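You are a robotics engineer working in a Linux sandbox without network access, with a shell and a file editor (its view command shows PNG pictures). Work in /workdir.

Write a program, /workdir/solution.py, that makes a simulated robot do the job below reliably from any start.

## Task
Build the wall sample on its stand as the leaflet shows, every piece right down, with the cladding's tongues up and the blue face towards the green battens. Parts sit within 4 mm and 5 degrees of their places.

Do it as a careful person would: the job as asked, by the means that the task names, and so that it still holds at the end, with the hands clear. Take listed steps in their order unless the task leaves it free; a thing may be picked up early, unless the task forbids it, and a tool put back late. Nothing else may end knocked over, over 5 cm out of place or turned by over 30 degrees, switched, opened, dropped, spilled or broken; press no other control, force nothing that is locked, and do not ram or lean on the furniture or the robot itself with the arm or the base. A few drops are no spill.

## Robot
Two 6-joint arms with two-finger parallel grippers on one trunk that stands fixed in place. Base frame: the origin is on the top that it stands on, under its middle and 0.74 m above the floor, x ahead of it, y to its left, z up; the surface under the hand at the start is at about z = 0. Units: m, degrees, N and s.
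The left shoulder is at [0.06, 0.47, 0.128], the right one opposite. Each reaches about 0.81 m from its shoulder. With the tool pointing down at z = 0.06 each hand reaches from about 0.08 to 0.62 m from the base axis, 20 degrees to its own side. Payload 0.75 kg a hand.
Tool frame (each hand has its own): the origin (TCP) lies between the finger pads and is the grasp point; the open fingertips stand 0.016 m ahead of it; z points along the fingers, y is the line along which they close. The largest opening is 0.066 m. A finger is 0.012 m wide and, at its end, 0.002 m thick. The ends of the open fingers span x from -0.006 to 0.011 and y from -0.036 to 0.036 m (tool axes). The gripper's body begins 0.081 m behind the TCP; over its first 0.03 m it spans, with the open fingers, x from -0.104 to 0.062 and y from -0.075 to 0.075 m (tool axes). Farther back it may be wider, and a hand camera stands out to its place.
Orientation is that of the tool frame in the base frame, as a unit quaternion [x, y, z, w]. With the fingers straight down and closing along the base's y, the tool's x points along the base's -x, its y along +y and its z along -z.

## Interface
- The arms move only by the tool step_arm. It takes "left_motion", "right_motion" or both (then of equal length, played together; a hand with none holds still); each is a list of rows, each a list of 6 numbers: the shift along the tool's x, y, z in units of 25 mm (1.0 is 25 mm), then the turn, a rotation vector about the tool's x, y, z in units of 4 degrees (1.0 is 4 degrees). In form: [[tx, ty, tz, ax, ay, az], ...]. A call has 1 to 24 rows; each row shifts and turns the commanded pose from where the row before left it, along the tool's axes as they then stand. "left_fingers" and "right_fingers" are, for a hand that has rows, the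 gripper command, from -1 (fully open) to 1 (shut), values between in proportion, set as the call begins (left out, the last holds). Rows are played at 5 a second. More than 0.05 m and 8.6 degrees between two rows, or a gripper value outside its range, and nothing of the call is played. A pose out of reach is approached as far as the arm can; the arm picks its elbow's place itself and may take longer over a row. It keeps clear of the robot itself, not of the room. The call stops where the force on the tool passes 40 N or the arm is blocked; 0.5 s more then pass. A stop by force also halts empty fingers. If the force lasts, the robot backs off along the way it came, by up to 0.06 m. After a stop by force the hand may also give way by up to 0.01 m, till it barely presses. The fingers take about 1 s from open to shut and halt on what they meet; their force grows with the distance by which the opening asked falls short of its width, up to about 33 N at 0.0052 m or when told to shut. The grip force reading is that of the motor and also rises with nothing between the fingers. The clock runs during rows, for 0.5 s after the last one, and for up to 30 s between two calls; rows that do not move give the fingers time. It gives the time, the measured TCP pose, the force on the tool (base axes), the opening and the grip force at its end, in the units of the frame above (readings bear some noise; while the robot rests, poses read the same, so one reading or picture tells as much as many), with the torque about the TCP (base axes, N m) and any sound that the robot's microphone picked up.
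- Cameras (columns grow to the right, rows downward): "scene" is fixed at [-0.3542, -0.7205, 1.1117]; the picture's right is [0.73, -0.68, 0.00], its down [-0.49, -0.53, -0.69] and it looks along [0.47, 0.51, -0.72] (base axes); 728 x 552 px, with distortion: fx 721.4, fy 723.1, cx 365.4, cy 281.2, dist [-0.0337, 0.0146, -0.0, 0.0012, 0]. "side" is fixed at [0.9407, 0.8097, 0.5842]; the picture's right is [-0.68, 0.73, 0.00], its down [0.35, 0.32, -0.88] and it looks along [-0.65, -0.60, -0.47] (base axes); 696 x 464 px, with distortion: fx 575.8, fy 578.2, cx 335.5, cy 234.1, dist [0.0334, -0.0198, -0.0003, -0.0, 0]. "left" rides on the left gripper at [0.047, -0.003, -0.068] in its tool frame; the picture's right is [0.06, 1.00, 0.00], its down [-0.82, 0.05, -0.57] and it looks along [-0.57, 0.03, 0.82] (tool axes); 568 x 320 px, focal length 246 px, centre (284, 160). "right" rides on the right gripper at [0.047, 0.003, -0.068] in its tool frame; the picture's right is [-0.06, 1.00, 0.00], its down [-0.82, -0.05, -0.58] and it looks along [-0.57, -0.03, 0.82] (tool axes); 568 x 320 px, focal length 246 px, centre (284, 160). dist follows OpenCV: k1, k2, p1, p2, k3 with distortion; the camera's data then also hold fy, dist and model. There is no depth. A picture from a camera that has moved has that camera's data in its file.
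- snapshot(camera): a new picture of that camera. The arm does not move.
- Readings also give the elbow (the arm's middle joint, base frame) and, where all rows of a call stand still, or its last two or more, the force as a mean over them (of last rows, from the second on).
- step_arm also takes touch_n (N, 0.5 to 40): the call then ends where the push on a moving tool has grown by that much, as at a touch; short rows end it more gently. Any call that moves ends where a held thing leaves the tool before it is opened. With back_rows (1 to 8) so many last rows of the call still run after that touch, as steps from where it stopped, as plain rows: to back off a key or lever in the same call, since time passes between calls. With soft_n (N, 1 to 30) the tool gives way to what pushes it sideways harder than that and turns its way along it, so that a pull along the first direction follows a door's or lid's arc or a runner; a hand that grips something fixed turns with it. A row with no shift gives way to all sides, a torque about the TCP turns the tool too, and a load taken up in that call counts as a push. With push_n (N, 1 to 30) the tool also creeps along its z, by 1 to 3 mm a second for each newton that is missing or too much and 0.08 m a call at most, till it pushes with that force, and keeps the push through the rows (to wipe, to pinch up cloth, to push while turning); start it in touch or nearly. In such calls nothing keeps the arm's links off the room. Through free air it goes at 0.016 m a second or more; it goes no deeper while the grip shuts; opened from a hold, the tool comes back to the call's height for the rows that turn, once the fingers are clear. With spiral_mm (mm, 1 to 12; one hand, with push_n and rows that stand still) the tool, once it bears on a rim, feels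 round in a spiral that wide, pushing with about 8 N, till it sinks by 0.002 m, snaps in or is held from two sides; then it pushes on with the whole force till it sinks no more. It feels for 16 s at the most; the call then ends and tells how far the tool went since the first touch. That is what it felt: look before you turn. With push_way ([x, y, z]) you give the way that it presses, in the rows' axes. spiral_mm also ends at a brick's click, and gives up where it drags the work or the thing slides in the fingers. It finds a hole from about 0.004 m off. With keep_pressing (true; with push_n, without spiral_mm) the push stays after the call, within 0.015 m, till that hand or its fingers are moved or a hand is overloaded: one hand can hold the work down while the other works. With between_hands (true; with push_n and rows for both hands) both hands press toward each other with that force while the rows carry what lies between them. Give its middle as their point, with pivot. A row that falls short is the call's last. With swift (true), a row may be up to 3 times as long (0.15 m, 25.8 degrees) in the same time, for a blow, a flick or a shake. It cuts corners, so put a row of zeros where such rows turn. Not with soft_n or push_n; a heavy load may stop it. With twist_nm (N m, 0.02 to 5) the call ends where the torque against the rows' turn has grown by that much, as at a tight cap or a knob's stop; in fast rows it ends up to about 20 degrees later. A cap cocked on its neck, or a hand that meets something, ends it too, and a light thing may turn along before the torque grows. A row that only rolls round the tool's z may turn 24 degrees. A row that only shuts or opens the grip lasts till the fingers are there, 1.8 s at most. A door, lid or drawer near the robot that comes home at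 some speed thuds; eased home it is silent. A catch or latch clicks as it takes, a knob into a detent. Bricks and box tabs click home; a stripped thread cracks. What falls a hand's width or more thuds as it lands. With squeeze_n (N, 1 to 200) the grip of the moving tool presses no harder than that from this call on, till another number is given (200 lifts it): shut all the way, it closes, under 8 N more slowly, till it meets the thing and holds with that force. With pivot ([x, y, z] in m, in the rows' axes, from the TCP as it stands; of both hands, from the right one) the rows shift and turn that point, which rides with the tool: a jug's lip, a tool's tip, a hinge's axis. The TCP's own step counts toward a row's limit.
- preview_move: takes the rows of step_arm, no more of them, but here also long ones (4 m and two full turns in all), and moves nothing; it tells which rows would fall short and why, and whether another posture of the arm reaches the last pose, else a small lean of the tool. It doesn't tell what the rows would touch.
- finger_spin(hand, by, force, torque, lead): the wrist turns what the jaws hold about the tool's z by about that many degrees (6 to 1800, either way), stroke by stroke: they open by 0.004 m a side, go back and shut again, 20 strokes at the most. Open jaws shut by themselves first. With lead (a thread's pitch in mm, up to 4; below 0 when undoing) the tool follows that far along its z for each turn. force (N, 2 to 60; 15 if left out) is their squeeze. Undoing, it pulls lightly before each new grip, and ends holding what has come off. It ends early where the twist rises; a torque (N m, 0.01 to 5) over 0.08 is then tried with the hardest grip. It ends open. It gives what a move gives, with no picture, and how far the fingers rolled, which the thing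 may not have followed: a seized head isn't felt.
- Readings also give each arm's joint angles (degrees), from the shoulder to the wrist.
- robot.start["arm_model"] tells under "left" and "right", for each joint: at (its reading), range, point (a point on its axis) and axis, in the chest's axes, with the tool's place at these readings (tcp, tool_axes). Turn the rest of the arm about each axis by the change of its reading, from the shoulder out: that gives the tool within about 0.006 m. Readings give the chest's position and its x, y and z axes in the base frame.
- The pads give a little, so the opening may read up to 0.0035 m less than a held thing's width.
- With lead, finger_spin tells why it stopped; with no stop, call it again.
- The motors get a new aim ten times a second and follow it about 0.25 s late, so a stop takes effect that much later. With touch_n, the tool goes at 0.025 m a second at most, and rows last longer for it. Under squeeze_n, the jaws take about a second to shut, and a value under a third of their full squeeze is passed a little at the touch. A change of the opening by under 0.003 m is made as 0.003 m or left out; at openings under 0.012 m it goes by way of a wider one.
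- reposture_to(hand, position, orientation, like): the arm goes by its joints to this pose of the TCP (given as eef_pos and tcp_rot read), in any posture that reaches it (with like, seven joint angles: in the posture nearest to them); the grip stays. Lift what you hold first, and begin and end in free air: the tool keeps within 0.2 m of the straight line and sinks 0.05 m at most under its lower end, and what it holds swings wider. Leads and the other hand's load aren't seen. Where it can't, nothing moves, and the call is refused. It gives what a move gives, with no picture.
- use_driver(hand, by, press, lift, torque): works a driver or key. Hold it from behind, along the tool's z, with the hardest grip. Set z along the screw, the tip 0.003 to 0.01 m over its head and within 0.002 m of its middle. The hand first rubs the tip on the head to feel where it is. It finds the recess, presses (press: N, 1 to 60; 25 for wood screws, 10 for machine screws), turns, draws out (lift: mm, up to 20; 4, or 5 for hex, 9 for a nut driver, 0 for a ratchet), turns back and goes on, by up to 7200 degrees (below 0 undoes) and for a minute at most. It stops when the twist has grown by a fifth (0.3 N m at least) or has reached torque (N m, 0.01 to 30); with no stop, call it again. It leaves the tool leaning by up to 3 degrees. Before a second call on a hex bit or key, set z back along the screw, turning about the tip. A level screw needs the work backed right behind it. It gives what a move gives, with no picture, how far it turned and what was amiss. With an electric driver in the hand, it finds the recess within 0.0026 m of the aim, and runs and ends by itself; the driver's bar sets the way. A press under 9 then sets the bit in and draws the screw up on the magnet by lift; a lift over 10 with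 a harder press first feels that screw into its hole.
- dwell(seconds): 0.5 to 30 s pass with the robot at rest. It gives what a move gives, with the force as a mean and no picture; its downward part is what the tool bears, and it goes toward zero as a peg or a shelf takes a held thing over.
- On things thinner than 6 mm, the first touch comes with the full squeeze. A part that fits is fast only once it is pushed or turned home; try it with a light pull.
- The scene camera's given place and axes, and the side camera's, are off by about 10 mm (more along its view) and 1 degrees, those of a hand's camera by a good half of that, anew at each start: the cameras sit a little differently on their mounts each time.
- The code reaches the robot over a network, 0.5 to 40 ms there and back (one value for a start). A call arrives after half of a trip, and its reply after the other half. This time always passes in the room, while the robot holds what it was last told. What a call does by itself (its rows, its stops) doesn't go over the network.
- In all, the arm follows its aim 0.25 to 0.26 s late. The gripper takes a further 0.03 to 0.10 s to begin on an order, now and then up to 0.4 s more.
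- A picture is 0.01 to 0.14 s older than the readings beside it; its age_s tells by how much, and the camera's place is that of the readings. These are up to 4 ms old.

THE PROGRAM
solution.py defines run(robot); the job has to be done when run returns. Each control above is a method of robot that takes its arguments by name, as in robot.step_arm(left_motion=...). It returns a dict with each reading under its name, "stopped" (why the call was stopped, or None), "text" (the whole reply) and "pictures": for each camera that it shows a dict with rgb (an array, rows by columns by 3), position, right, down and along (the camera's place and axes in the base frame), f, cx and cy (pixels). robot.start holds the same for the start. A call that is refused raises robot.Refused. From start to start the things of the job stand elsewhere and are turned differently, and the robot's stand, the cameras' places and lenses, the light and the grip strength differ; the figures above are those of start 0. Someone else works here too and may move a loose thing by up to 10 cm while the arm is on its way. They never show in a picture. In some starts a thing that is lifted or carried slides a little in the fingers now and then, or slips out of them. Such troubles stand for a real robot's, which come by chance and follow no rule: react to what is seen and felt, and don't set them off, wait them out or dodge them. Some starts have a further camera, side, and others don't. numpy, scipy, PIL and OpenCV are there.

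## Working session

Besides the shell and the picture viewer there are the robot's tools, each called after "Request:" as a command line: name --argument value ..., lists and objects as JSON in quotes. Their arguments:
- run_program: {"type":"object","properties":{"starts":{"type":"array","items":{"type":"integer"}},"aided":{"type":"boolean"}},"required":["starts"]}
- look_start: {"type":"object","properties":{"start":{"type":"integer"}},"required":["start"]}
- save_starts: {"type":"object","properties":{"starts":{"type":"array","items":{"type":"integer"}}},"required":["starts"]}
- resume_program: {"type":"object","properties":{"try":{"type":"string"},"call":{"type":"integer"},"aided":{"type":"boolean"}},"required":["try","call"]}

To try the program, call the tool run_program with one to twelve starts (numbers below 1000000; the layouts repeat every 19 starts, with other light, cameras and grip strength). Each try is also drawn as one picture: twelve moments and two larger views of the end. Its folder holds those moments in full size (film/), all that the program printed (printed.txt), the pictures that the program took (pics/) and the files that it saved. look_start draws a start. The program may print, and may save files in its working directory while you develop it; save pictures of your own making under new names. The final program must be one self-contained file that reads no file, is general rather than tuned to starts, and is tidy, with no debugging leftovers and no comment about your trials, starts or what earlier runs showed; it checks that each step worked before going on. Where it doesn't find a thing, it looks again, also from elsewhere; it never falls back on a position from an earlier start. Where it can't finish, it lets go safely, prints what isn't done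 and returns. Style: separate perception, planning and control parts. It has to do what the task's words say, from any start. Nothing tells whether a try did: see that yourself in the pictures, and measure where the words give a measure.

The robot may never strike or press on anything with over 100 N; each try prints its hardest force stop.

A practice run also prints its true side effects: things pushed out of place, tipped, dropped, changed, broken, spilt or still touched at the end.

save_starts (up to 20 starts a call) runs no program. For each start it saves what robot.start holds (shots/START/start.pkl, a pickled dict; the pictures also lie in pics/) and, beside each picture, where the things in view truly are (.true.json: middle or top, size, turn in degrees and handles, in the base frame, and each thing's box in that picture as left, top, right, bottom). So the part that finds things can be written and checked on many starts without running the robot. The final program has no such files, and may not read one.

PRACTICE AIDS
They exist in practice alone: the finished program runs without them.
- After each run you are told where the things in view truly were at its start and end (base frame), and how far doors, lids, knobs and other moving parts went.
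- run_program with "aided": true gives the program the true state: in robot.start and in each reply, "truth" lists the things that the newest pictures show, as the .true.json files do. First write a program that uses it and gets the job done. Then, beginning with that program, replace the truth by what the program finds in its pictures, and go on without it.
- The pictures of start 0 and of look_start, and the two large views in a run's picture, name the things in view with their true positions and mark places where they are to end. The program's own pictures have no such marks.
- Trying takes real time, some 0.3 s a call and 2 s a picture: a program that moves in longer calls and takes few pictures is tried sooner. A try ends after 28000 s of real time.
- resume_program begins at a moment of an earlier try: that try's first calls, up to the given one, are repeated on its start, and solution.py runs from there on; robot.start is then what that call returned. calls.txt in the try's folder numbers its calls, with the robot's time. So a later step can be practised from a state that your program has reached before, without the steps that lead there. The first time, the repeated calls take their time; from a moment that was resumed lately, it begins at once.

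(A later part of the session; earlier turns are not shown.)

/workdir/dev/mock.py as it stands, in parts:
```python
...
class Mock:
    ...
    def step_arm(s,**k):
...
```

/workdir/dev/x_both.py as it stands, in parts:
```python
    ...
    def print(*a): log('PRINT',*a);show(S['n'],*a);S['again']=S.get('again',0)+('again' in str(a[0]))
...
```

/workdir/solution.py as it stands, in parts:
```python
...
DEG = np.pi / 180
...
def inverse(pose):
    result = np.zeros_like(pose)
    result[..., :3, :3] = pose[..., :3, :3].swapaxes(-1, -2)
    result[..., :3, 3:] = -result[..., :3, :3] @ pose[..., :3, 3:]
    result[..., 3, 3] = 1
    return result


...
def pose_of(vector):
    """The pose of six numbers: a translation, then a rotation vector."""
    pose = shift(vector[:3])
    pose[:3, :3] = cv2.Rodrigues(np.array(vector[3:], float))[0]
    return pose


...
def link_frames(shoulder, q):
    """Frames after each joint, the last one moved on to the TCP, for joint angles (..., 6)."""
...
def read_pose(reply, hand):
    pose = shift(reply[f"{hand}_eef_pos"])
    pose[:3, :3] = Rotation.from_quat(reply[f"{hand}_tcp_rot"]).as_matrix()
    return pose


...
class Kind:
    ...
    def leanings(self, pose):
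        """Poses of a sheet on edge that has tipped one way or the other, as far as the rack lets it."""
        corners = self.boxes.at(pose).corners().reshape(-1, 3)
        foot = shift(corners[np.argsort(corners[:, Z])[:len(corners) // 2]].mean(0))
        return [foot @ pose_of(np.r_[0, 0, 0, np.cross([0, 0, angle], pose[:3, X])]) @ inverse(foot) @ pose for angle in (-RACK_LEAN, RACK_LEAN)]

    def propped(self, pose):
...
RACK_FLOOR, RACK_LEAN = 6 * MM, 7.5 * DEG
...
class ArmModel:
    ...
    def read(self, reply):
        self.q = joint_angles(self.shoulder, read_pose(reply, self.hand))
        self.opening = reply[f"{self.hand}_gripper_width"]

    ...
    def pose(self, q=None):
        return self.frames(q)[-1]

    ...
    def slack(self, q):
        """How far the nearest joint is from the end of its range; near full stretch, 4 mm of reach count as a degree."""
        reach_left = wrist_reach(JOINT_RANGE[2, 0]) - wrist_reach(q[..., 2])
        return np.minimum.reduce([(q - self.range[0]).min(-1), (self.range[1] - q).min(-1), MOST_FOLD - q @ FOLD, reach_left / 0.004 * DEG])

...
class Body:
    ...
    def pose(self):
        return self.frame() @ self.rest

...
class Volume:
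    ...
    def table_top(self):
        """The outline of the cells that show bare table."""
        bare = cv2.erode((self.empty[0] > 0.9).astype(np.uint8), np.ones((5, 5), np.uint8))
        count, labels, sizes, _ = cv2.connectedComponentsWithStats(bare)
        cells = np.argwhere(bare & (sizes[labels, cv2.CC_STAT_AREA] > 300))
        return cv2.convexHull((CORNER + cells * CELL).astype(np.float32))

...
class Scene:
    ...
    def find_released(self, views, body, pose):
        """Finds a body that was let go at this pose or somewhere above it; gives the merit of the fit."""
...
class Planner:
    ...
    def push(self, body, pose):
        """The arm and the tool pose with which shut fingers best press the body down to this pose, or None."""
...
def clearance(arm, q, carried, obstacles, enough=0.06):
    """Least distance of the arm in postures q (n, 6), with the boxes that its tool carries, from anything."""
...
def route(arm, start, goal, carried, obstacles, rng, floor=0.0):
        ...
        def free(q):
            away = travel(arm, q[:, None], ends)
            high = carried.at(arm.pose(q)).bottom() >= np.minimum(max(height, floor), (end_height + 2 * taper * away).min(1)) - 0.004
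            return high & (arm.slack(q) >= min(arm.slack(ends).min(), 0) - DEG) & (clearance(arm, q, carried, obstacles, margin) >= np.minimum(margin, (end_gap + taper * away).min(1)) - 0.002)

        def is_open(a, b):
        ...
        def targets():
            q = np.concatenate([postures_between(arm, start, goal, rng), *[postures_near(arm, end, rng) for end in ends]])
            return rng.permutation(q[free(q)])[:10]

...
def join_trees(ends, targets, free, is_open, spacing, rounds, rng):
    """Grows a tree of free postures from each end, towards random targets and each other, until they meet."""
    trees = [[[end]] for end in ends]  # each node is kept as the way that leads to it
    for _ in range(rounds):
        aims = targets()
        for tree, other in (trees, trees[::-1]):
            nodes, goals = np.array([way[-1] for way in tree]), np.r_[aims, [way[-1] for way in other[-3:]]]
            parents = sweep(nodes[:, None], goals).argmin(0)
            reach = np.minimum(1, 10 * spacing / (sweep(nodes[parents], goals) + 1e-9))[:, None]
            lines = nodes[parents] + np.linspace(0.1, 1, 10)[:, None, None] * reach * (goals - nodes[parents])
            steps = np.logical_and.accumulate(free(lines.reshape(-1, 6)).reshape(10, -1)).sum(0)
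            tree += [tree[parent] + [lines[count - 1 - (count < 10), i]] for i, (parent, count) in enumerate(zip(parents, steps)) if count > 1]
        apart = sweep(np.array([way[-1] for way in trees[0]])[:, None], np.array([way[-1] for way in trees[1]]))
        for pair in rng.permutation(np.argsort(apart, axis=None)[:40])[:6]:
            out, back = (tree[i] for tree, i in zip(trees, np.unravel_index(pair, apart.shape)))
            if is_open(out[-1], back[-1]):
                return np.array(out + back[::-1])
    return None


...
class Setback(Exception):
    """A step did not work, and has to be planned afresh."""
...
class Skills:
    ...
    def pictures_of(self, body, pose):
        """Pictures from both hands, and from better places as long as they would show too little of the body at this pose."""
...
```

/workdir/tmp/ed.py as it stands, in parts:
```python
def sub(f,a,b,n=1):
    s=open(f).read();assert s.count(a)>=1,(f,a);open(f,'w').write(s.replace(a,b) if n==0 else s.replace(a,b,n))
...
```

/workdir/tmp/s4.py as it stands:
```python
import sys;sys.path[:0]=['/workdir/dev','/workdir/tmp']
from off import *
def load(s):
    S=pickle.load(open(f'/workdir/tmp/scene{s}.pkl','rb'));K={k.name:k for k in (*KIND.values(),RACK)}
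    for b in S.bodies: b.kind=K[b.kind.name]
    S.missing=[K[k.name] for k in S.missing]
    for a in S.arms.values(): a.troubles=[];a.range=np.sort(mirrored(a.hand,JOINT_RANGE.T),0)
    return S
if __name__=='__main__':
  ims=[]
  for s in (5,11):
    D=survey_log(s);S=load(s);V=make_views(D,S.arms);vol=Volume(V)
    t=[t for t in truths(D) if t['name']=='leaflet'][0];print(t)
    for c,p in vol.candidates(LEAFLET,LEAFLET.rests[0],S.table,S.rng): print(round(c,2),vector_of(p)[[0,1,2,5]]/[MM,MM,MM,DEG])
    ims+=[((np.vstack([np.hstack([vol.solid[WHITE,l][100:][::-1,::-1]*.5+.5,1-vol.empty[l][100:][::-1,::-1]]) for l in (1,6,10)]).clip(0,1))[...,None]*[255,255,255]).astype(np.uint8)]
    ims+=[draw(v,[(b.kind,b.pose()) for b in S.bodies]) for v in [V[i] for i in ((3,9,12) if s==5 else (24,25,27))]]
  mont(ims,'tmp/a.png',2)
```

```bash
cd /workdir && sed -n 1560,1900p solution.py
```

```text
PARKED = np.array([-20, -35, 95, 0, 115, 0]) * DEG
SURVEY = np.array([[-32, 0, 66, 41, 120, 99], [-35, -39, 96, -22, 105, -98], [-23, 1, 52, -13, 118, -99],
                   [-15, -11, 78, -1, 117, -81], [9, 8, 55, 14, 112, -84], [45, 19, 41, 14, 119, -83],
                   [58, -25, 94, -16, 108, -48], [68, -38, 88, 24, 105, 65], [71, -21, 72, 26, 105, 90],
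                   [66, -18, 88, -18, 111, 90], [70, 2, 59, 3, 98, 99], [51, 20, 44, 39, 96, 93],
                   [52, -10, 77, 3, 118, 88], [28, -3, 73, -14, 117, 82]]) * DEG
SURVEY_HEIGHT = 0.29


def imagined(view, q):
    """The view as it would be in another posture, without its picture."""
    other = copy(view)
    other.q = q
    other.refresh()
    return other


def survey_near(views, spots, things, count):
    """(arm, posture) for those survey postures that show most of the table around these spots."""
    points = (np.array(spots)[:, None] * [1, 1, 0] + np.mgrid[-0.1:0.11:0.05, -0.1:0.11:0.05, 0.03:1].reshape(3, -1).T).reshape(-1, 3)
    options = [imagined(view, q) for view in views for q in mirrored(view.arm.hand, SURVEY)]
    merit = [(view.locate(points, things)[1] / norm(points - view.camera[:3, 3])).sum() for view in options]
    return [(options[i].arm, options[i].q) for i in sorted(np.argsort(merit)[-count:])]


def postures_facing(arm, target, obstacles, rng, count=3000):
    """Random postures, clear of the obstacles, in which the arm's camera faces the target; the nearest come first."""
    distance = np.sort(rng.uniform(0.2, 0.6, count))
    azimuth, pitch, roll = rng.uniform([-180, 95, -180], [180, 170, 180], (count, 3)).T * DEG
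    cameras = shift(target) @ turn(Z, azimuth) @ turn(Y, pitch) @ raised(-distance) @ turn(Z, roll) @ turn(X, -8 * DEG)
    q = arm.solve(cameras @ inverse(arm.camera_mount()))
    q = q[(arm.slack(q) > 3 * DEG) & (np.abs(q[:, 3]) < 100 * DEG)]
    return q[(clearance(arm, q, hand_boxes(FULL_OPENING), obstacles) > 0.04) & (hand_boxes(FULL_OPENING).at(arm.pose(q)).bottom() > 0.16)]


def expected_error(view, body, pose, stand, occluders):
    """How uncertain the view would leave the underside of a held body at this pose against the stand."""
    kind, pads = body.kind, adjoint(inverse(body.on_carrier()))
    cov = np.zeros((6, 6))
    for shape, at, hidden_by, prior in ((kind, pose, stand.boxes(), pads * (SLIP / 2 + WOBBLE) ** 2 @ pads.T),
                                        (STAND, stand.pose(), kind.boxes.at(pose), np.diag(spread(1.5, 1) ** 2))):
        samples = edge_samples(view, shape, at, Boxes.join([occluders, hidden_by]))
        axes = adjoint(inverse(pose) @ at)
        cov += axes @ np.linalg.inv(samples.slope.T * samples.weight @ samples.slope + np.linalg.inv(prior)) @ axes.T
    return np.sqrt(np.diag(cov) @ np.square([1, 1, 0.5, 0.04, 0.03, kind.boxes.halves[0, Y]]))


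def viewpoints(scene, view, body, pose, swept):
    """Postures for the view's arm to watch the body arrive at pose, best first; swept is what the other arm takes up."""
    stand = scene.all_of(STAND)[0]
    target = (body.kind.centre(pose) + STAND.centre(stand.pose()) + [0, 0, 0.05]) / 2
    options = postures_facing(view.arm, target, Boxes.join([scene.things(), swept]), scene.rng)
    options = np.r_[options[:30], options[30::1 + len(options) // 30]]
    occluders = Boxes.join([scene.things(body, stand), swept])
    return options[np.argsort([expected_error(imagined(view, q), body, pose, stand, occluders) for q in options])]


# ======================================================================================
# Control
# ======================================================================================

FINGERTIPS = np.array([[x, 0, z] for x in (-0.02, 0.02) for z in (-0.02, 0.016)])
STRIDE, SHORT_STRIDE = 0.011, 0.007  # the longest steps near things and into a slot
JAM = 0.005  # the lag that tells that a step met something


class Setback(Exception):
    """A step did not work, and has to be planned afresh."""


class Drive:
    """Moves one arm so that its joints read what is asked, in spite of their friction.

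    Each joint trails its command by a play that opposes its last motion, which is allowed for.
    The command also carries a bias, which is learnt from where the joints come to rest.
    """

    PLAY = np.array([0.28, -0.08, 0.43, 0.14, 0.11, 0.28]) * DEG
    PLAY_BY_REACH = np.array([0, 1.68, 0, 0, 0, 0]) * DEG
    ROW_UNITS = np.r_[[0.025] * 3, [4 * DEG] * 3]

    def __init__(self, robot, arm):
        self.robot, self.arm = robot, arm
        self.aim, self.lag = read_pose(robot.start, arm.hand), np.zeros(6)

    def step(self, rows, **options):
        """Plays rows; tells whether the arm reached them all. If not, its command starts afresh from where it is."""
        hand = self.arm.hand
        reply = self.robot.step_arm(**{f"{hand}_motion": rows}, **options)
        self.arm.read(reply)
        reached = not reply["stopped"] and "out of reach" not in reply["text"]
        if not reached:
            self.aim, self.lag = read_pose(reply, hand), np.zeros(6)
        if reply["stopped"]:
            raise Setback(f"the {hand} arm stopped: {reply['stopped']}")
        return reached

    def follow(self, path, pace=0.03, touching=False):
        """Goes through the postures of path, easing in and out; pace is the hand's way in one row."""
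        start = self.arm.q
        path = np.array([start, *path])
        legs = np.maximum(travel(self.arm, path[:-1], path[1:]), np.abs(np.diff(path, axis=0)).max(1) * 0.3)
        along = np.r_[0, np.cumsum(legs + 1e-6)]
        speeds = np.ones(int(along[-1] / pace) + 3)
        speeds[[0, -1]], speeds[-2] = 0.4, 0.7
        postures = np.stack([np.interp(np.cumsum(speeds) / speeds.sum() * along[-1], along, joint) for joint in path.T], 1)
        rows = []
        for before, posture in zip([start, *postures], postures):
            self.lag = np.clip(self.lag + (posture - before) / (0.06 * DEG), -1, 1)
            reach = norm(link_frames(np.zeros(3), posture)[4][:2, 3])
            command = posture + (self.PLAY + self.PLAY_BY_REACH * reach) * self.lag
            command[0] = np.clip(command[0], *self.arm.range[:, 0])
            rows += self.rows_to(link_frames(self.arm.shoulder, command)[-1])
        rows.append([0.0] * 6)
        reached = all(self.step(rows[first:first + 24]) for first in range(0, len(rows), 24))
        if not reached and travel(self.arm, self.arm.q, path[-1]) > 0.008:
            self.arm.troubles.append(path[-1])
            raise Setback(f"the {self.arm.hand} arm fell short")
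        if reached and not touching:
            bias = min(0.5 + along[-1] / 0.2, 1) * (path[-1] - self.arm.q)
            self.aim = link_frames(self.arm.shoulder, command - bias)[-1]

    def rows_to(self, aim):
        motion = vector_of(inverse(self.aim) @ aim)
        count = int(max(norm(motion[:3]) / 0.048, norm(motion[3:]) / (8.3 * DEG))) + 1
        part = pose_of(np.r_[0, 0, 0, motion[3:] / count])[:3, :3]
        self.aim = aim
        return [(np.r_[motion[:3] @ np.linalg.matrix_power(part, i), motion[3:]] / count / self.ROW_UNITS).tolist()
                for i in range(count)]

    def glide(self, tool, pace=0.015, touching=False):
        """Moves the tool along a straight line."""
        path = self.arm.solve(steps(self.arm.pose(), tool, 0.015))
        if self.arm.slack(path).min() < min(self.arm.slack(self.arm.q), 0) - 1.5 * DEG:
            raise Setback(f"the {self.arm.hand} arm does not reach")
        self.follow(path, pace, touching)

    def miss(self, tool, points):
        """How far points that ride with the tool are from where this pose would have them."""
        return transform(self.arm.pose(), points) - transform(tool, points)

    def settle(self, tool, points, tolerance):
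        """Corrects until points that ride with the tool are this near their places, as seen from above."""
        for _ in range(4):
            if norm(self.miss(tool, points) * [1, 1, 0.3]).max() < tolerance:
                break
            self.glide(tool)

    def stride(self, tool, points):
        """One step near things, with a second try for joints that stick; tells whether the points got down."""
        for extra in (0, 0.004):
            self.glide(raised(-extra) @ tool, touching=True)
            if self.miss(tool, points)[:, Z].max() < JAM:
                return True
        return False

    def descend(self, tool):
        """Goes to this pose stride by stride; tells whether it got there without meeting anything."""
        return all(self.stride(step, FINGERTIPS) for step in steps(self.arm.pose(), tool, STRIDE))

    def press(self, tool, firmness):
        """Lowers the tool past this pose until it is held back by firmness (a distance), then eases off."""
        for extra in (0.001, 0.004, 0.007):
            goal = raised(-firmness - extra) @ tool
            self.glide(goal, touching=True)
            if self.arm.pose()[2, 3] - goal[2, 3] > firmness:
                break
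        self.lag[:] = 0
        self.follow([self.arm.q], touching=True)

    def fingers(self, opening):
        command = float(np.clip(1 - 2 * opening / FULL_OPENING, -1, 1))
        self.step([[0.0] * 6], **{f"{self.arm.hand}_fingers": command})


# ---- Skills --------------------------------------------------------------------------

SHUT_HAND = hand_boxes(0)


class Skills:
    """Moves under the eyes of the hand cameras; each raises Setback where it does not work."""

    def __init__(self, robot):
        self.robot, self.scene = robot, Scene(robot.start)
        self.arms = list(self.scene.arms.values())
        self.drives = {arm: Drive(robot, arm) for arm in self.arms}

    def picture(self, arm):
        return View(self.robot.snapshot(camera=arm.hand)["pictures"][arm.hand], arm, self.scene.other(arm))

    # Getting about

    def go(self, arm, goal, floor=0.0):
        scene = self.scene
        path = route(arm, arm.q, goal, scene.carried(arm), scene.obstacles(arm), scene.rng, floor)
        if path is None:
            raise Setback(f"there is no free route for the {arm.hand} arm")
        for posture in path:
            room = clearance(arm, np.array([arm.q, posture]), scene.carried(arm), scene.obstacles(arm)).min()
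            self.drives[arm].follow([posture], 0.035 if room > 0.035 else 0.025)

    def park(self, arm):
        goal = mirrored(arm.hand, PARKED)
        if np.abs(arm.q - goal).max() > 3 * DEG:
            self.go(arm, goal, SURVEY_HEIGHT if self.scene.missing else 0)

    def back_off(self, arm):
        """Lifts the hand, with what it holds, clear of what is around it."""
        scene = self.scene
        doubtful = [body.boxes().grown([0.1, 0.1, 0.02] if body.kind is STAND else 0.02) for body in scene.lost]
        around = Boxes.join([scene.obstacles(arm), *doubtful])
        distance = rise(arm, arm.pose(), scene.carried(arm) if scene.on(arm) else SHUT_HAND, around, 0.03)
        start = arm.pose()
        for part in [0.012, distance] if distance > 0.02 else [distance] if distance else []:
            self.drives[arm].glide(backed_off(start, [part])[0], touching=part < distance)

    def tour(self, stops):
        """Pictures from these (arm, posture) stops, high over the table."""
        views = []
        for arm, posture in stops:
            try:
                self.park(self.scene.other(arm))
                self.go(arm, posture, SURVEY_HEIGHT)
                views.append(self.picture(arm))
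            except Setback as reason:
                print(f"Leaving out one view: {reason}.")
        return views

    # Taking and setting down

    def take(self, move):
        arm, body, drive = move.arm, move.body, self.drives[move.arm]
        self.park(self.scene.other(arm))
        drive.fingers(move.opening())
        planned = move.tool()
        hover = rise(arm, planned, SHUT_HAND, body.boxes(), 0.03)
        self.go(arm, arm.solve(backed_off(planned, [hover])[0]))
        body.loosen(LEANING / 2)
        view = self.picture(arm)
        self.scene.check_table(view)
        if body in self.scene.bodies:
            self.scene.reconsider(view, body)

        def aim(distance):
            change = vector_of(inverse(planned) @ move.tool())
            if body not in self.scene.bodies or norm(change[:3]) > 0.012 or norm(change[3:]) > 10 * DEG:
                raise Setback("it is not where it was")
            return backed_off(move.tool(), [distance])[0]

        heights = np.arange(0, hover + MM, 0.002)
        near = heights[np.minimum(SHUT_HAND.at(backed_off(planned, heights)).gap(body.boxes()), 0.007).argmax()]
        drive.settle(aim(near), FINGERTIPS, 0.002)
        self.confirm(arm, body)
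        drive.settle(aim(near), FINGERTIPS, 0.0012)
        if not drive.descend(aim(0)):
            raise Setback("the fingers met something")
        self.confirm(arm, body)
        drive.settle(aim(0), FINGERTIPS, 0.0015)
        self.grip(move)
        self.back_off(arm)
        self.watch(body, arm)

    def confirm(self, arm, body):
        body.loosen(2 * CREEP)
        self.scene.check(self.picture(arm), [body])

    def grip(self, move):
        """Shuts the fingers; the pads square the body, which keeps its place within their plane."""
        arm, body = move.arm, move.body
        self.drives[arm].fingers(0)
        if not -0.006 < arm.opening - move.width < 0.002 + 0.045 * norm(move.skew):
            self.drives[arm].fingers(move.opening())
            self.scene.lose(body)
            raise Setback("the fingers did not close on it")
        slid = vector_of(inverse(arm.pose()) @ move.tool()) * [1, 0, 1, 0, 1, 0]
        body.put(arm.pose() @ pose_of(slid) @ inverse(move.grasp), GRIPPED + norm(move.skew) * SLIP, arm, arm.pose())
        arm.load_changed()

    def watch(self, body, *arms):
        """Takes new pictures of a held body and of the stand."""
        scene = self.scene
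        if body.carrier.opening < 0.005:
            raise Setback("it slipped out of the fingers")
        body.loosen(WOBBLE)
        for stand in scene.all_of(STAND):
            stand.loosen(CREEP)
        views = [self.picture(arm) for arm in arms]
        for view in views:
            scene.check(view, scene.all_of(STAND))
        if STAND in scene.missing:
            raise Setback("the stand is not where it was")
        if body.carrier in arms:
            scene.find_held(views, body)
        for view in views:
            scene.observe(view, [body], may_move=True)

    def let_go(self, body, opening, carrier=None):
        arm = body.carrier
        self.drives[arm].fingers(opening)
        body.put(body.pose(), LEANING / 2, carrier)
        arm.load_changed()

    def set_down(self, move, spot):
        arm, body, drive = move.arm, move.body, self.drives[move.arm]

        def aim(height):
            return raised(height) @ spot @ inverse(body.on_carrier())

        self.park(self.scene.other(arm))
        self.go(arm, arm.solve(aim(0.03)))
        self.watch(body, arm)
        drive.settle(aim(0.007), body.kind.boxes.at(body.on_carrier()).corners()[0], 0.0015)
        drive.press(aim(0), 0.002)
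        self.let_go(body, pick_opening(move.width))
        body.put(body.kind.levelled(body.pose())[0], FLAT)
        self.back_off(arm)
        self.scene.check_table(self.picture(arm))

    def leave(self, body):
        """Lowers a held body onto whatever is below it, and lets go."""
        arm = body.carrier
        with suppress(Setback):
            self.drives[arm].descend(raised(-body.boxes().bottom()) @ arm.pose())
        self.let_go(body, pick_opening(arm.opening))
        self.back_off(arm)

    # Fitting parts

    def post(self, observer, body, pose, swept):
        """Brings a free hand, clear of the swept boxes, to where it sees the body at this pose."""
        self.drives[observer].fingers(FULL_OPENING)
        for posture in viewpoints(self.scene, self.picture(observer), body, pose, swept)[:4]:
            try:
                return self.go(observer, posture)
            except Setback as reason:
                print(f"Trying another viewpoint: {reason}.")

    def post_observer(self, body, way):
        """Brings the other hand to where it sees the body go in."""
        arm, stand = body.carrier, self.scene.all_of(STAND)[0].pose()
```

```bash
cd /workdir && sed -n 1900,2170p solution.py
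```

```text
        arm, stand = body.carrier, self.scene.all_of(STAND)[0].pose()
        poses = stand @ np.r_[raised([0.04]) @ way.stops[0], way.poses()]
        postures = [arm.q, *arm.solve(poses @ inverse(body.on_carrier()))]
        swept = Boxes.join([arm.foot(), body.kind.boxes.at(poses[1]), *[arm.boxes(q) for q in postures]])
        self.post(self.scene.other(arm), body, stand @ way.stops[-1], swept)

    def pictures_of(self, body, pose):
        """Pictures from both hands, and from better places as long as they would show too little of the body at this pose."""
        views = [self.picture(arm) for arm in self.arms]
        for arm, other in (self.arms, self.arms[::-1]):
            if sum(len(edge_samples(view, body.kind, pose, self.scene.things(body)).weight) for view in views) < 40:
                with suppress(Setback):
                    self.park(other)
                    self.post(arm, body, pose, Boxes.join([other.boxes(), other.foot()]))
                    views.append(self.picture(arm))
        return views

    def aim(self, body, pose):
        """The tool pose that gives a held body this pose in the stand's axes."""
        return self.scene.all_of(STAND)[0].pose() @ pose @ inverse(body.on_carrier())

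    def line_up(self, body, pose):
        arm, drive = body.carrier, self.drives[body.carrier]
        for _ in range(4):
            drive.settle(self.aim(body, pose), body.underside(), 0.0008)
            self.watch(body, arm, self.scene.other(arm))
            if norm(drive.miss(self.aim(body, pose), body.underside()) * [1, 1, 0.3]).max() < 0.0011:
                break

    def advance(self, body, poses, stride):
        """Leads a held body from the first of these poses through the others; tells whether it got there.

        Its way is fixed at the start: to follow the stand with a part that is in it would drag it along.
        """
        arm, drive, stand = body.carrier, self.drives[body.carrier], self.scene.all_of(STAND)[0].pose()
        goals = [stand @ pose for a, b in zip(poses, poses[1:]) for pose in steps(a, b, stride)]
        for count, goal in enumerate(goals, 1):
            down = drive.stride(goal @ inverse(body.on_carrier()), body.underside())
            if not down or count % 2 == 0 or count == len(goals):
                self.watch(body, self.scene.other(arm))
            if drive.miss(goal @ inverse(body.on_carrier()), body.underside())[:, Z].max() > JAM + 0.003 * down:
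                return False
        return True

    def insert(self, body, way, aside):
        """Leads a held body along the way, entering this far aside of it; tells whether it got to the end."""
        arm, observer = body.carrier, self.scene.other(body.carrier)
        self.park(observer)
        first = self.aim(body, way.stops[0])
        hover = rise(arm, first, self.scene.carried(arm), self.scene.things(body), 0.055)
        self.go(arm, arm.solve(backed_off(first, [hover])[0]))
        self.post_observer(body, way)
        for _ in range(2):
            self.watch(body, arm, observer)
            self.drives[arm].glide(self.aim(body, way.stops[0]))
        for a, b in zip(way.stops[1:], way.stops[2:]):
            self.line_up(body, a)
            if not self.advance(body, [a, b], STRIDE):
                return False
        self.line_up(body, shift(aside) @ way.stops[-1])
        if not len(way.entry):
            return True
        if not self.advance(body, shift(aside) @ np.r_[way.stops[-1:], way.entry], SHORT_STRIDE):
            return False
        here = self.scene.on_stand(body)
        return self.advance(body, [here, shift([*here[:2, 3], way.end[Z, 3]])], STRIDE)

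    def release(self, move, place):
        """Lets go of a body in the stand, after pressing it home if it has come that far down its slot."""
        arm, body = move.arm, move.body
        proud = place.error(self.scene.on_stand(body))[Z]
        if place.is_guided() and proud < JAM:
            self.drives[arm].press(raised(-proud) @ arm.pose(), 0.003)
            self.watch(body, self.scene.other(arm))
        self.let_go(body, release_opening(move.width), self.scene.all_of(STAND)[0])
        self.back_off(arm)

    def push_down(self, arm, tool, height):
        """Presses with shut fingers from this height above the tool pose down to it."""
        drive = self.drives[arm]
        self.park(self.scene.other(arm))
        drive.fingers(0)
        self.go(arm, arm.solve(raised(height + 0.02) @ tool))
        drive.settle(raised(height + 0.006) @ tool, FINGERTIPS, 0.0015)
        drive.descend(tool)
        drive.press(arm.pose(), 0.005)
        self.back_off(arm)


# ======================================================================================
# The job
# ======================================================================================

class Unfinished(Exception):
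    """The job cannot go on."""


class Job:
    ATTEMPTS = 9
    MISSES = np.array([0, 0, 1.5, -1.5]) * MM  # tried in turn where a part does not go in

    def __init__(self, robot):
        self.skills = Skills(robot)
        self.scene, self.arms = self.skills.scene, self.skills.arms
        self.planner = Planner(self.scene)
        self.built = []
        self.unfound = 0

    def build(self):
        self.survey()
        for place in WALL:
            self.install(place)

    # Finding things

    def whole_table(self, arms, scatter):
        """Stops for a tour over the whole table, scattered by this angle around the usual ones."""
        return [(arm, np.clip(q + self.scene.rng.uniform(-1, 1, 6) * [1, 0, 0, 1, 0, 3] * scatter, *arm.range))
                for arm in arms for q in mirrored(arm.hand, SURVEY)]

    def survey(self):
        for arm in self.arms:
            with suppress(Setback):
                self.skills.drives[arm].follow([arm.q - [0, 14 * DEG, 0, 0, 0, 0]])
        for scatter in (0, 8 * DEG, 12 * DEG):
            views = self.skills.tour(self.whole_table(self.arms, scatter))
            if STAND in self.scene.missing:
                self.scene.calibrate(views)
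            if STAND not in self.scene.missing:
                self.scene.search(views)
            if not self.scene.missing:
                break
        if STAND in self.scene.missing:
            raise Unfinished("the stand was not found")
        self.unfound = len(self.scene.missing)

    def loose(self, kind):
        """The loose bodies of a kind, after a search with the free hands for whatever has gone missing."""
        scene, arms = self.scene, [arm for arm in self.arms if not self.scene.on(arm)]

        def at_hand():
            return [body for body in scene.all_of(kind) if body.carrier is None and STAND not in scene.missing]

        views = []
        for scatter in (None, 0, 10 * DEG):
            if at_hand() and len(scene.missing) <= self.unfound:
                break
            if scatter is not None:
                views += self.skills.tour(self.whole_table(arms, scatter))
            elif scene.lost:
                spots = [body.pose()[:3, 3] for body in scene.lost]
                views += self.skills.tour(survey_near([self.skills.picture(arm) for arm in arms], spots, scene.things(), 7))
            for view in views:
                scene.check_table(view)
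            if views:
                scene.search(views)
        self.unfound = len(scene.missing)
        if not at_hand():
            raise Unfinished(f"the {'stand' if STAND in scene.missing else kind.name} was not found")
        return at_hand()

    # Building

    def install(self, place):
        self.forget_troubles()
        for _ in range(self.ATTEMPTS):
            bodies = self.loose(place.kind)
            move = self.planner.next_move(place, bodies)
            if move is None:
                self.forget_troubles()
                self.scene.lose(bodies[0])
                continue
            try:
                self.transfer(move, place)
            except Setback as reason:
                print(f"Trying the {place.kind.name} again: {reason}.")
                move.arm.troubles.append(move.arm.q)
                self.recover(move, place)
            if move.body.carrier is not None and self.seat(move.body, place):
                self.built.append(move.body)
                return
        raise Unfinished(f"the {place.kind.name} could not be fitted")

    def forget_troubles(self):
        for arm in self.arms:
            arm.troubles.clear()

    def transfer(self, move, place):
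        """Takes the body into the wall or, where this hold does not allow that, to a better spot on the table."""
        body = move.body
        self.skills.take(move)
        for miss in self.MISSES:
            way = self.planner.way_in(move, place) if move.spot is None else None
            if way is None:
                return self.put_by(move, place)
            closing = inverse(body.on_carrier())[:3, 1] * [1, 1, 0]
            doubtful = closing if place.tipped else np.cross([0, 0, 1], closing)
            if self.skills.insert(body, way, miss * doubtful) or place.holds(self.scene.on_stand(body)):
                return self.skills.release(move, place)
            self.skills.watch(body, *self.arms)
            self.skills.back_off(move.arm)
        raise Setback("it does not go in")

    def put_by(self, move, place):
        if STAND in self.scene.missing:
            self.loose(STAND)
        spot = self.planner.spot_for(move, place)
        if spot is None:
            raise Setback("there is no room to set it down")
        self.skills.set_down(move, spot)

    def recover(self, move, place):
        """Frees the hand after a setback."""
        arm, body = move.arm, move.body
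        if body in self.scene.on(None):
            self.scene.lose(body)
        for _ in range(4):
            try:
                stand = next(iter(self.scene.all_of(STAND)), None)
                if body.carrier is arm and (arm.opening < 0.005 or stand and place.holds(self.scene.on_stand(body))):
                    self.skills.let_go(body, release_opening(move.width), stand)
                self.skills.back_off(arm)
                if body.carrier is arm:
                    self.put_by(replace(move, spot=None), place)
                return
            except Setback as reason:
                print(f"Freeing the {arm.hand} hand again: {reason}.")
        if body.carrier is arm:
            raise Unfinished(f"the {place.kind.name} could not be set down")

    def seat(self, body, place):
        """Checks that a body that was let go sits in its place, and presses it down where it stands proud."""
        stand = body.carrier
        for pushes_left in (2, 1, 0):
            if norm(body.on_carrier()[:2, 3] - place.pose()[:2, 3]) > 0.012:
                break
            merit = self.scene.find_released(self.skills.pictures_of(body, stand.pose() @ place.pose()), body, stand.pose() @ place.pose())
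            error = place.error(body.on_carrier())
            if merit < 0.1:
                break
            down = error[Z] < (0.0022 if pushes_left == 2 else 0.0033)
            if down and norm(error[:2]) < (0.003 if place.is_guided() else 0.0023) and norm(error[3:]) < 3 * DEG:
                return True
            push = self.planner.push(body, stand.pose() @ place.pose())
            if not pushes_left or push is None or norm(error[:2]) > 0.005 or down and not place.is_guided():
                body.put(body.pose(), LEANING)
                return False
            with suppress(Setback):
                self.skills.push_down(*push, max(error[Z], 0))
        self.scene.lose(body)
        return False

    def stand_clear(self):
        for arm in self.arms:
            with suppress(Setback):
                for body in self.scene.on(arm):
                    self.skills.leave(body)
                self.skills.park(arm)


def run(robot):
    job = Job(robot)
    try:
        job.build()
        print("The wall sample is built.")
    except Unfinished as reason:
        print(f"Not done, as {reason}. Still to be fitted: {', '.join(place.kind.name for place in WALL[len(job.built):])}.")
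    job.stand_clear()
```

```bash
cd /workdir && cat > tmp/unused.py <<'EOF'
import ast,re,collections
src=open('/workdir/solution.py').read()
t=ast.parse(src)
defs=[]
for n in ast.walk(t):
    if isinstance(n,(ast.FunctionDef,ast.ClassDef)): defs.append(n.name)
for n in t.body:
    if isinstance(n,ast.Assign):
        for x in ast.walk(n.targets[0]):
            if isinstance(x,ast.Name): defs.append(x.id)
    if isinstance(n,(ast.Import,ast.ImportFrom)):
        for a in n.names: defs.append(a.asname or a.name)
words=collections.Counter(re.findall(r'\w+',src))
print('once:',[d for d in defs if words[d]<2])
# unused locals / args
for f in ast.walk(t):
    if isinstance(f,ast.FunctionDef):
        st={x.id for x in ast.walk(f) if isinstance(x,ast.Name) and isinstance(x.ctx,ast.Store)}|{a.arg for a in f.args.args}
        ld={x.id for x in ast.walk(f) if isinstance(x,ast.Name) and isinstance(x.ctx,ast.Load)}
        u=[s for s in st-ld if s not in('_','self')]
        if u: print(f.name,u)
attrs=collections.Counter(x.attr for x in ast.walk(t) if isinstance(x,ast.Attribute) and isinstance(x.ctx,ast.Load))
print('attrs never read:',{x.attr for x in ast.walk(t) if isinstance(x,ast.Attribute) and isinstance(x.ctx,ast.Store) and x.attr not in attrs})
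for i,l in enumerate(src.split('\n'),1):
    if len(l)>140: print(i,len(l),l.strip()[:90])
EOF
python3 tmp/unused.py; cat tmp/ed.py; cat build.py; grep -n "Refused" -r src dev | head
```

```text
once: ['run']
table_top ['count']
attrs never read: set()
356 145 return [foot @ pose_of(np.r_[0, 0, 0, np.cross([0, 0, angle], pose[:3, X])]) @ inverse(foo
1502 192 return high & (arm.slack(q) >= min(arm.slack(ends).min(), 0) - DEG) & (clearance(arm, q, c
1538 143 tree += [tree[parent] + [lines[count - 1 - (count < 10), i]] for i, (parent, count) in enu
def sub(f,a,b,n=1):
    s=open(f).read();assert s.count(a)>=1,(f,a);open(f,'w').write(s.replace(a,b) if n==0 else s.replace(a,b,n))
def between(f,a,b,new):
    s=open(f).read();i=s.index(a);j=s.index(b,i) if b else len(s);open(f,'w').write(s[:i]+new+s[j:])
G,T,B,E,F,S,P,R,V,C,K,J=['/workdir/src/'+x+'.py' for x in ('10_geometry','20_things','30_belief','35_edges','40_search','45_scene','50_plan','55_route','57_view','60_control','65_skills','70_job')]
import glob,sys
extra=[a for a in sys.argv[1:]]
s=''.join(open(f).read() for f in sorted(glob.glob('/workdir/src/*.py')))
open('/workdir/dev/sol.py','w').write(s.rstrip()+'\n')
open('/workdir/solution.py','w').write(s.rstrip()+'\n'+''.join('\n\n'+open(f).read() for f in extra))
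dev/x_both.py:14:        def __init__(s,r): s.r=r;s.start=r.start;s.Refused=r.Refused
dev/x_trace.py:14:        def __init__(s,r): s.r=r;s.start=r.start;s.Refused=r.Refused
dev/mock.py:6:    Refused=RuntimeError
dev/rec.py:3:    def __init__(s,robot): s.robot=robot;s.start=robot.start;s.Refused=robot.Refused;s.log=[];s.t0=time.time()
dev/x_probe.py:29:            except robot.Refused as e: print('refused',e);continue
```

```bash
cd /workdir/tmp && cat > e40.py <<'EOF'
from ed import *
sub(T,"""        return [foot @ pose_of(np.r_[0, 0, 0, np.cross([0, 0, angle], pose[:3, X])]) @ inverse(foot) @ pose for angle in (-RACK_LEAN, RACK_LEAN)]
""","""        hinge = np.r_[0, 0, 0, np.cross([0, 0, 1], pose[:3, X])]
        return [foot @ pose_of(angle * hinge) @ inverse(foot) @ pose for angle in (-RACK_LEAN, RACK_LEAN)]
""")
sub(R,"""            return high & (arm.slack(q) >= min(arm.slack(ends).min(), 0) - DEG) & (clearance(arm, q, carried, obstacles, margin) >= np.minimum(margin, (end_gap + taper * away).min(1)) - 0.002)
""","""            wide = clearance(arm, q, carried, obstacles, margin) >= np.minimum(margin, (end_gap + taper * away).min(1)) - 0.002
            return high & wide & (arm.slack(q) >= min(arm.slack(ends).min(), 0) - DEG)
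""")
sub(R,"""            steps = np.logical_and.accumulate(free(lines.reshape(-1, 6)).reshape(10, -1)).sum(0)
            tree += [tree[parent] + [lines[count - 1 - (count < 10), i]] for i, (parent, count) in enumerate(zip(parents, steps)) if count > 1]
""","""            counts = np.logical_and.accumulate(free(lines.reshape(-1, 6)).reshape(10, -1)).sum(0)
            tree += [tree[parents[i]] + [lines[count - 1 - (count < 10), i]] for i, count in enumerate(counts) if count > 1]
""")
sub(F,"count, labels, sizes, _ = cv2.connectedComponentsWithStats(bare)","_, labels, sizes, _ = cv2.connectedComponentsWithStats(bare)")
sub(C,"""        reply = self.robot.step_arm(**{f"{hand}_motion": rows}, **options)
        self.arm.read(reply)
""","""        try:
            reply = self.robot.step_arm(**{f"{hand}_motion": rows}, **options)
        except self.robot.Refused as refusal:
            self.start_afresh()
            raise Setback(f"the {hand} arm refused a move: {refusal}") from refusal
        self.arm.read(reply)
""")
sub(C,"""            self.aim, self.lag = read_pose(reply, hand), np.zeros(6)
""","""            self.start_afresh()
""")
sub(C,"""        self.aim, self.lag = read_pose(robot.start, arm.hand), np.zeros(6)

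""","""        self.start_afresh()

    def start_afresh(self):
        self.aim, self.lag = link_frames(self.arm.shoulder, self.arm.q)[-1], np.zeros(6)

""")
sub(J,"""        stand = body.carrier
        for pushes_left in (2, 1, 0):
""","""        for pushes_left in (2, 1, 0):
            home = body.carrier.pose() @ place.pose()
""")
sub(J,"""            merit = self.scene.find_released(self.skills.pictures_of(body, stand.pose() @ place.pose()), body, stand.pose() @ place.pose())
""","""            merit = self.scene.find_released(self.skills.pictures_of(body, home), body, home)
""")
sub(J,"""            push = self.planner.push(body, stand.pose() @ place.pose())
""","""            push = self.planner.push(body, body.carrier.pose() @ place.pose())
""")
EOF
python3 e40.py && cd .. && python3 build.py && python3 tmp/unused.py && diff -r src tmp/src_023; grep -n "def seat" -A26 solution.py
```

```text
once: ['run']
attrs never read: set()
diff -r src/20_things.py tmp/src_023/20_things.py
94,95c94
<         hinge = np.r_[0, 0, 0, np.cross([0, 0, 1], pose[:3, X])]
<         return [foot @ pose_of(angle * hinge) @ inverse(foot) @ pose for angle in (-RACK_LEAN, RACK_LEAN)]
---
>         return [foot @ pose_of(np.r_[0, 0, 0, np.cross([0, 0, angle], pose[:3, X])]) @ inverse(foot) @ pose for angle in (-RACK_LEAN, RACK_LEAN)]
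diff -r src/40_search.py tmp/src_023/40_search.py
66c66
<         _, labels, sizes, _ = cv2.connectedComponentsWithStats(bare)
---
>         count, labels, sizes, _ = cv2.connectedComponentsWithStats(bare)
diff -r src/55_route.py tmp/src_023/55_route.py
61,62c61
<             wide = clearance(arm, q, carried, obstacles, margin) >= np.minimum(margin, (end_gap + taper * away).min(1)) - 0.002
<             return high & wide & (arm.slack(q) >= min(arm.slack(ends).min(), 0) - DEG)
---
>             return high & (arm.slack(q) >= min(arm.slack(ends).min(), 0) - DEG) & (clearance(arm, q, carried, obstacles, margin) >= np.minimum(margin, (end_gap + taper * away).min(1)) - 0.002)
97,98c96,97
<             counts = np.logical_and.accumulate(free(lines.reshape(-1, 6)).reshape(10, -1)).sum(0)
<             tree += [tree[parents[i]] + [lines[count - 1 - (count < 10), i]] for i, count in enumerate(counts) if count > 1]
---
>             steps = np.logical_and.accumulate(free(lines.reshape(-1, 6)).reshape(10, -1)).sum(0)
>             tree += [tree[parent] + [lines[count - 1 - (count < 10), i]] for i, (parent, count) in enumerate(zip(parents, steps)) if count > 1]
diff -r src/60_control.py tmp/src_023/60_control.py
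27,30c27
<         self.start_afresh()
< 
<     def start_afresh(self):
<         self.aim, self.lag = link_frames(self.arm.shoulder, self.arm.q)[-1], np.zeros(6)
---
>         self.aim, self.lag = read_pose(robot.start, arm.hand), np.zeros(6)
35,39c32
<         try:
<             reply = self.robot.step_arm(**{f"{hand}_motion": rows}, **options)
<         except self.robot.Refused as refusal:
<             self.start_afresh()
<             raise Setback(f"the {hand} arm refused a move: {refusal}") from refusal
---
>         reply = self.robot.step_arm(**{f"{hand}_motion": rows}, **options)
43c36
<             self.start_afresh()
---
>             self.aim, self.lag = read_pose(reply, hand), np.zeros(6)
diff -r src/70_job.py tmp/src_023/70_job.py
143a144
>         stand = body.carrier
145d145
<             home = body.carrier.pose() @ place.pose()
148c148
<             merit = self.scene.find_released(self.skills.pictures_of(body, home), body, home)
---
>             merit = self.scene.find_released(self.skills.pictures_of(body, stand.pose() @ place.pose()), body, stand.pose() @ place.pose())
155c155
<             push = self.planner.push(body, body.carrier.pose() @ place.pose())
---
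>             push = self.planner.push(body, stand.pose() @ place.pose())
2139:    def seat(self, body, place):
2140-        """Checks that a body that was let go sits in its place, and presses it down where it stands proud."""
2141-        for pushes_left in (2, 1, 0):
2142-            home = body.carrier.pose() @ place.pose()
2143-            if norm(body.on_carrier()[:2, 3] - place.pose()[:2, 3]) > 0.012:
2144-                break
2145-            merit = self.scene.find_released(self.skills.pictures_of(body, home), body, home)
2146-            error = place.error(body.on_carrier())
2147-            if merit < 0.1:
2148-                break
2149-            down = error[Z] < (0.0022 if pushes_left == 2 else 0.0033)
2150-            if down and norm(error[:2]) < (0.003 if place.is_guided() else 0.0023) and norm(error[3:]) < 3 * DEG:
2151-                return True
2152-            push = self.planner.push(body, body.carrier.pose() @ place.pose())
2153-            if not pushes_left or push is None or norm(error[:2]) > 0.005 or down and not place.is_guided():
2154-                body.put(body.pose(), LEANING)
2155-                return False
2156-            with suppress(Setback):
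2157-                self.skills.push_down(*push, max(error[Z], 0))
2158-        self.scene.lose(body)
2159-        return False
2160-
2161-    def stand_clear(self):
2162-        for arm in self.arms:
2163-            with suppress(Setback):
2164-                for body in self.scene.on(arm):
2165-                    self.skills.leave(body)
```

```bash
cd /workdir && cp -r src tmp/src_024 && timeout 300 python3 dev/mock.py 9 2>&1 | tail -20; cmp solution.py dev/sol.py && echo same
```

```text
9: pl.L12@6=1 [0.9-12] st.L15@14=3 [1.0-12] cl.R19@14=3 [1.1-34] cl.R19@0=2 [1.0-74] cl.R19@30=11 cl.R19@0=2 [0.9-114] ba.L38@21=3 [2.0|12] ba.L38@21=3 [1.4|12] fi.L22@7=5 [0.8-12] in.R58@0=13 in.L60@45=7 [1.1|64] st.R16@30=6 [1.3|64] st.L16@45=6 [2.0|64] to.R58@30=15 to.L58@7=6 [0.9|184] calls 474 rows 3086 pics 276 33s
same
```

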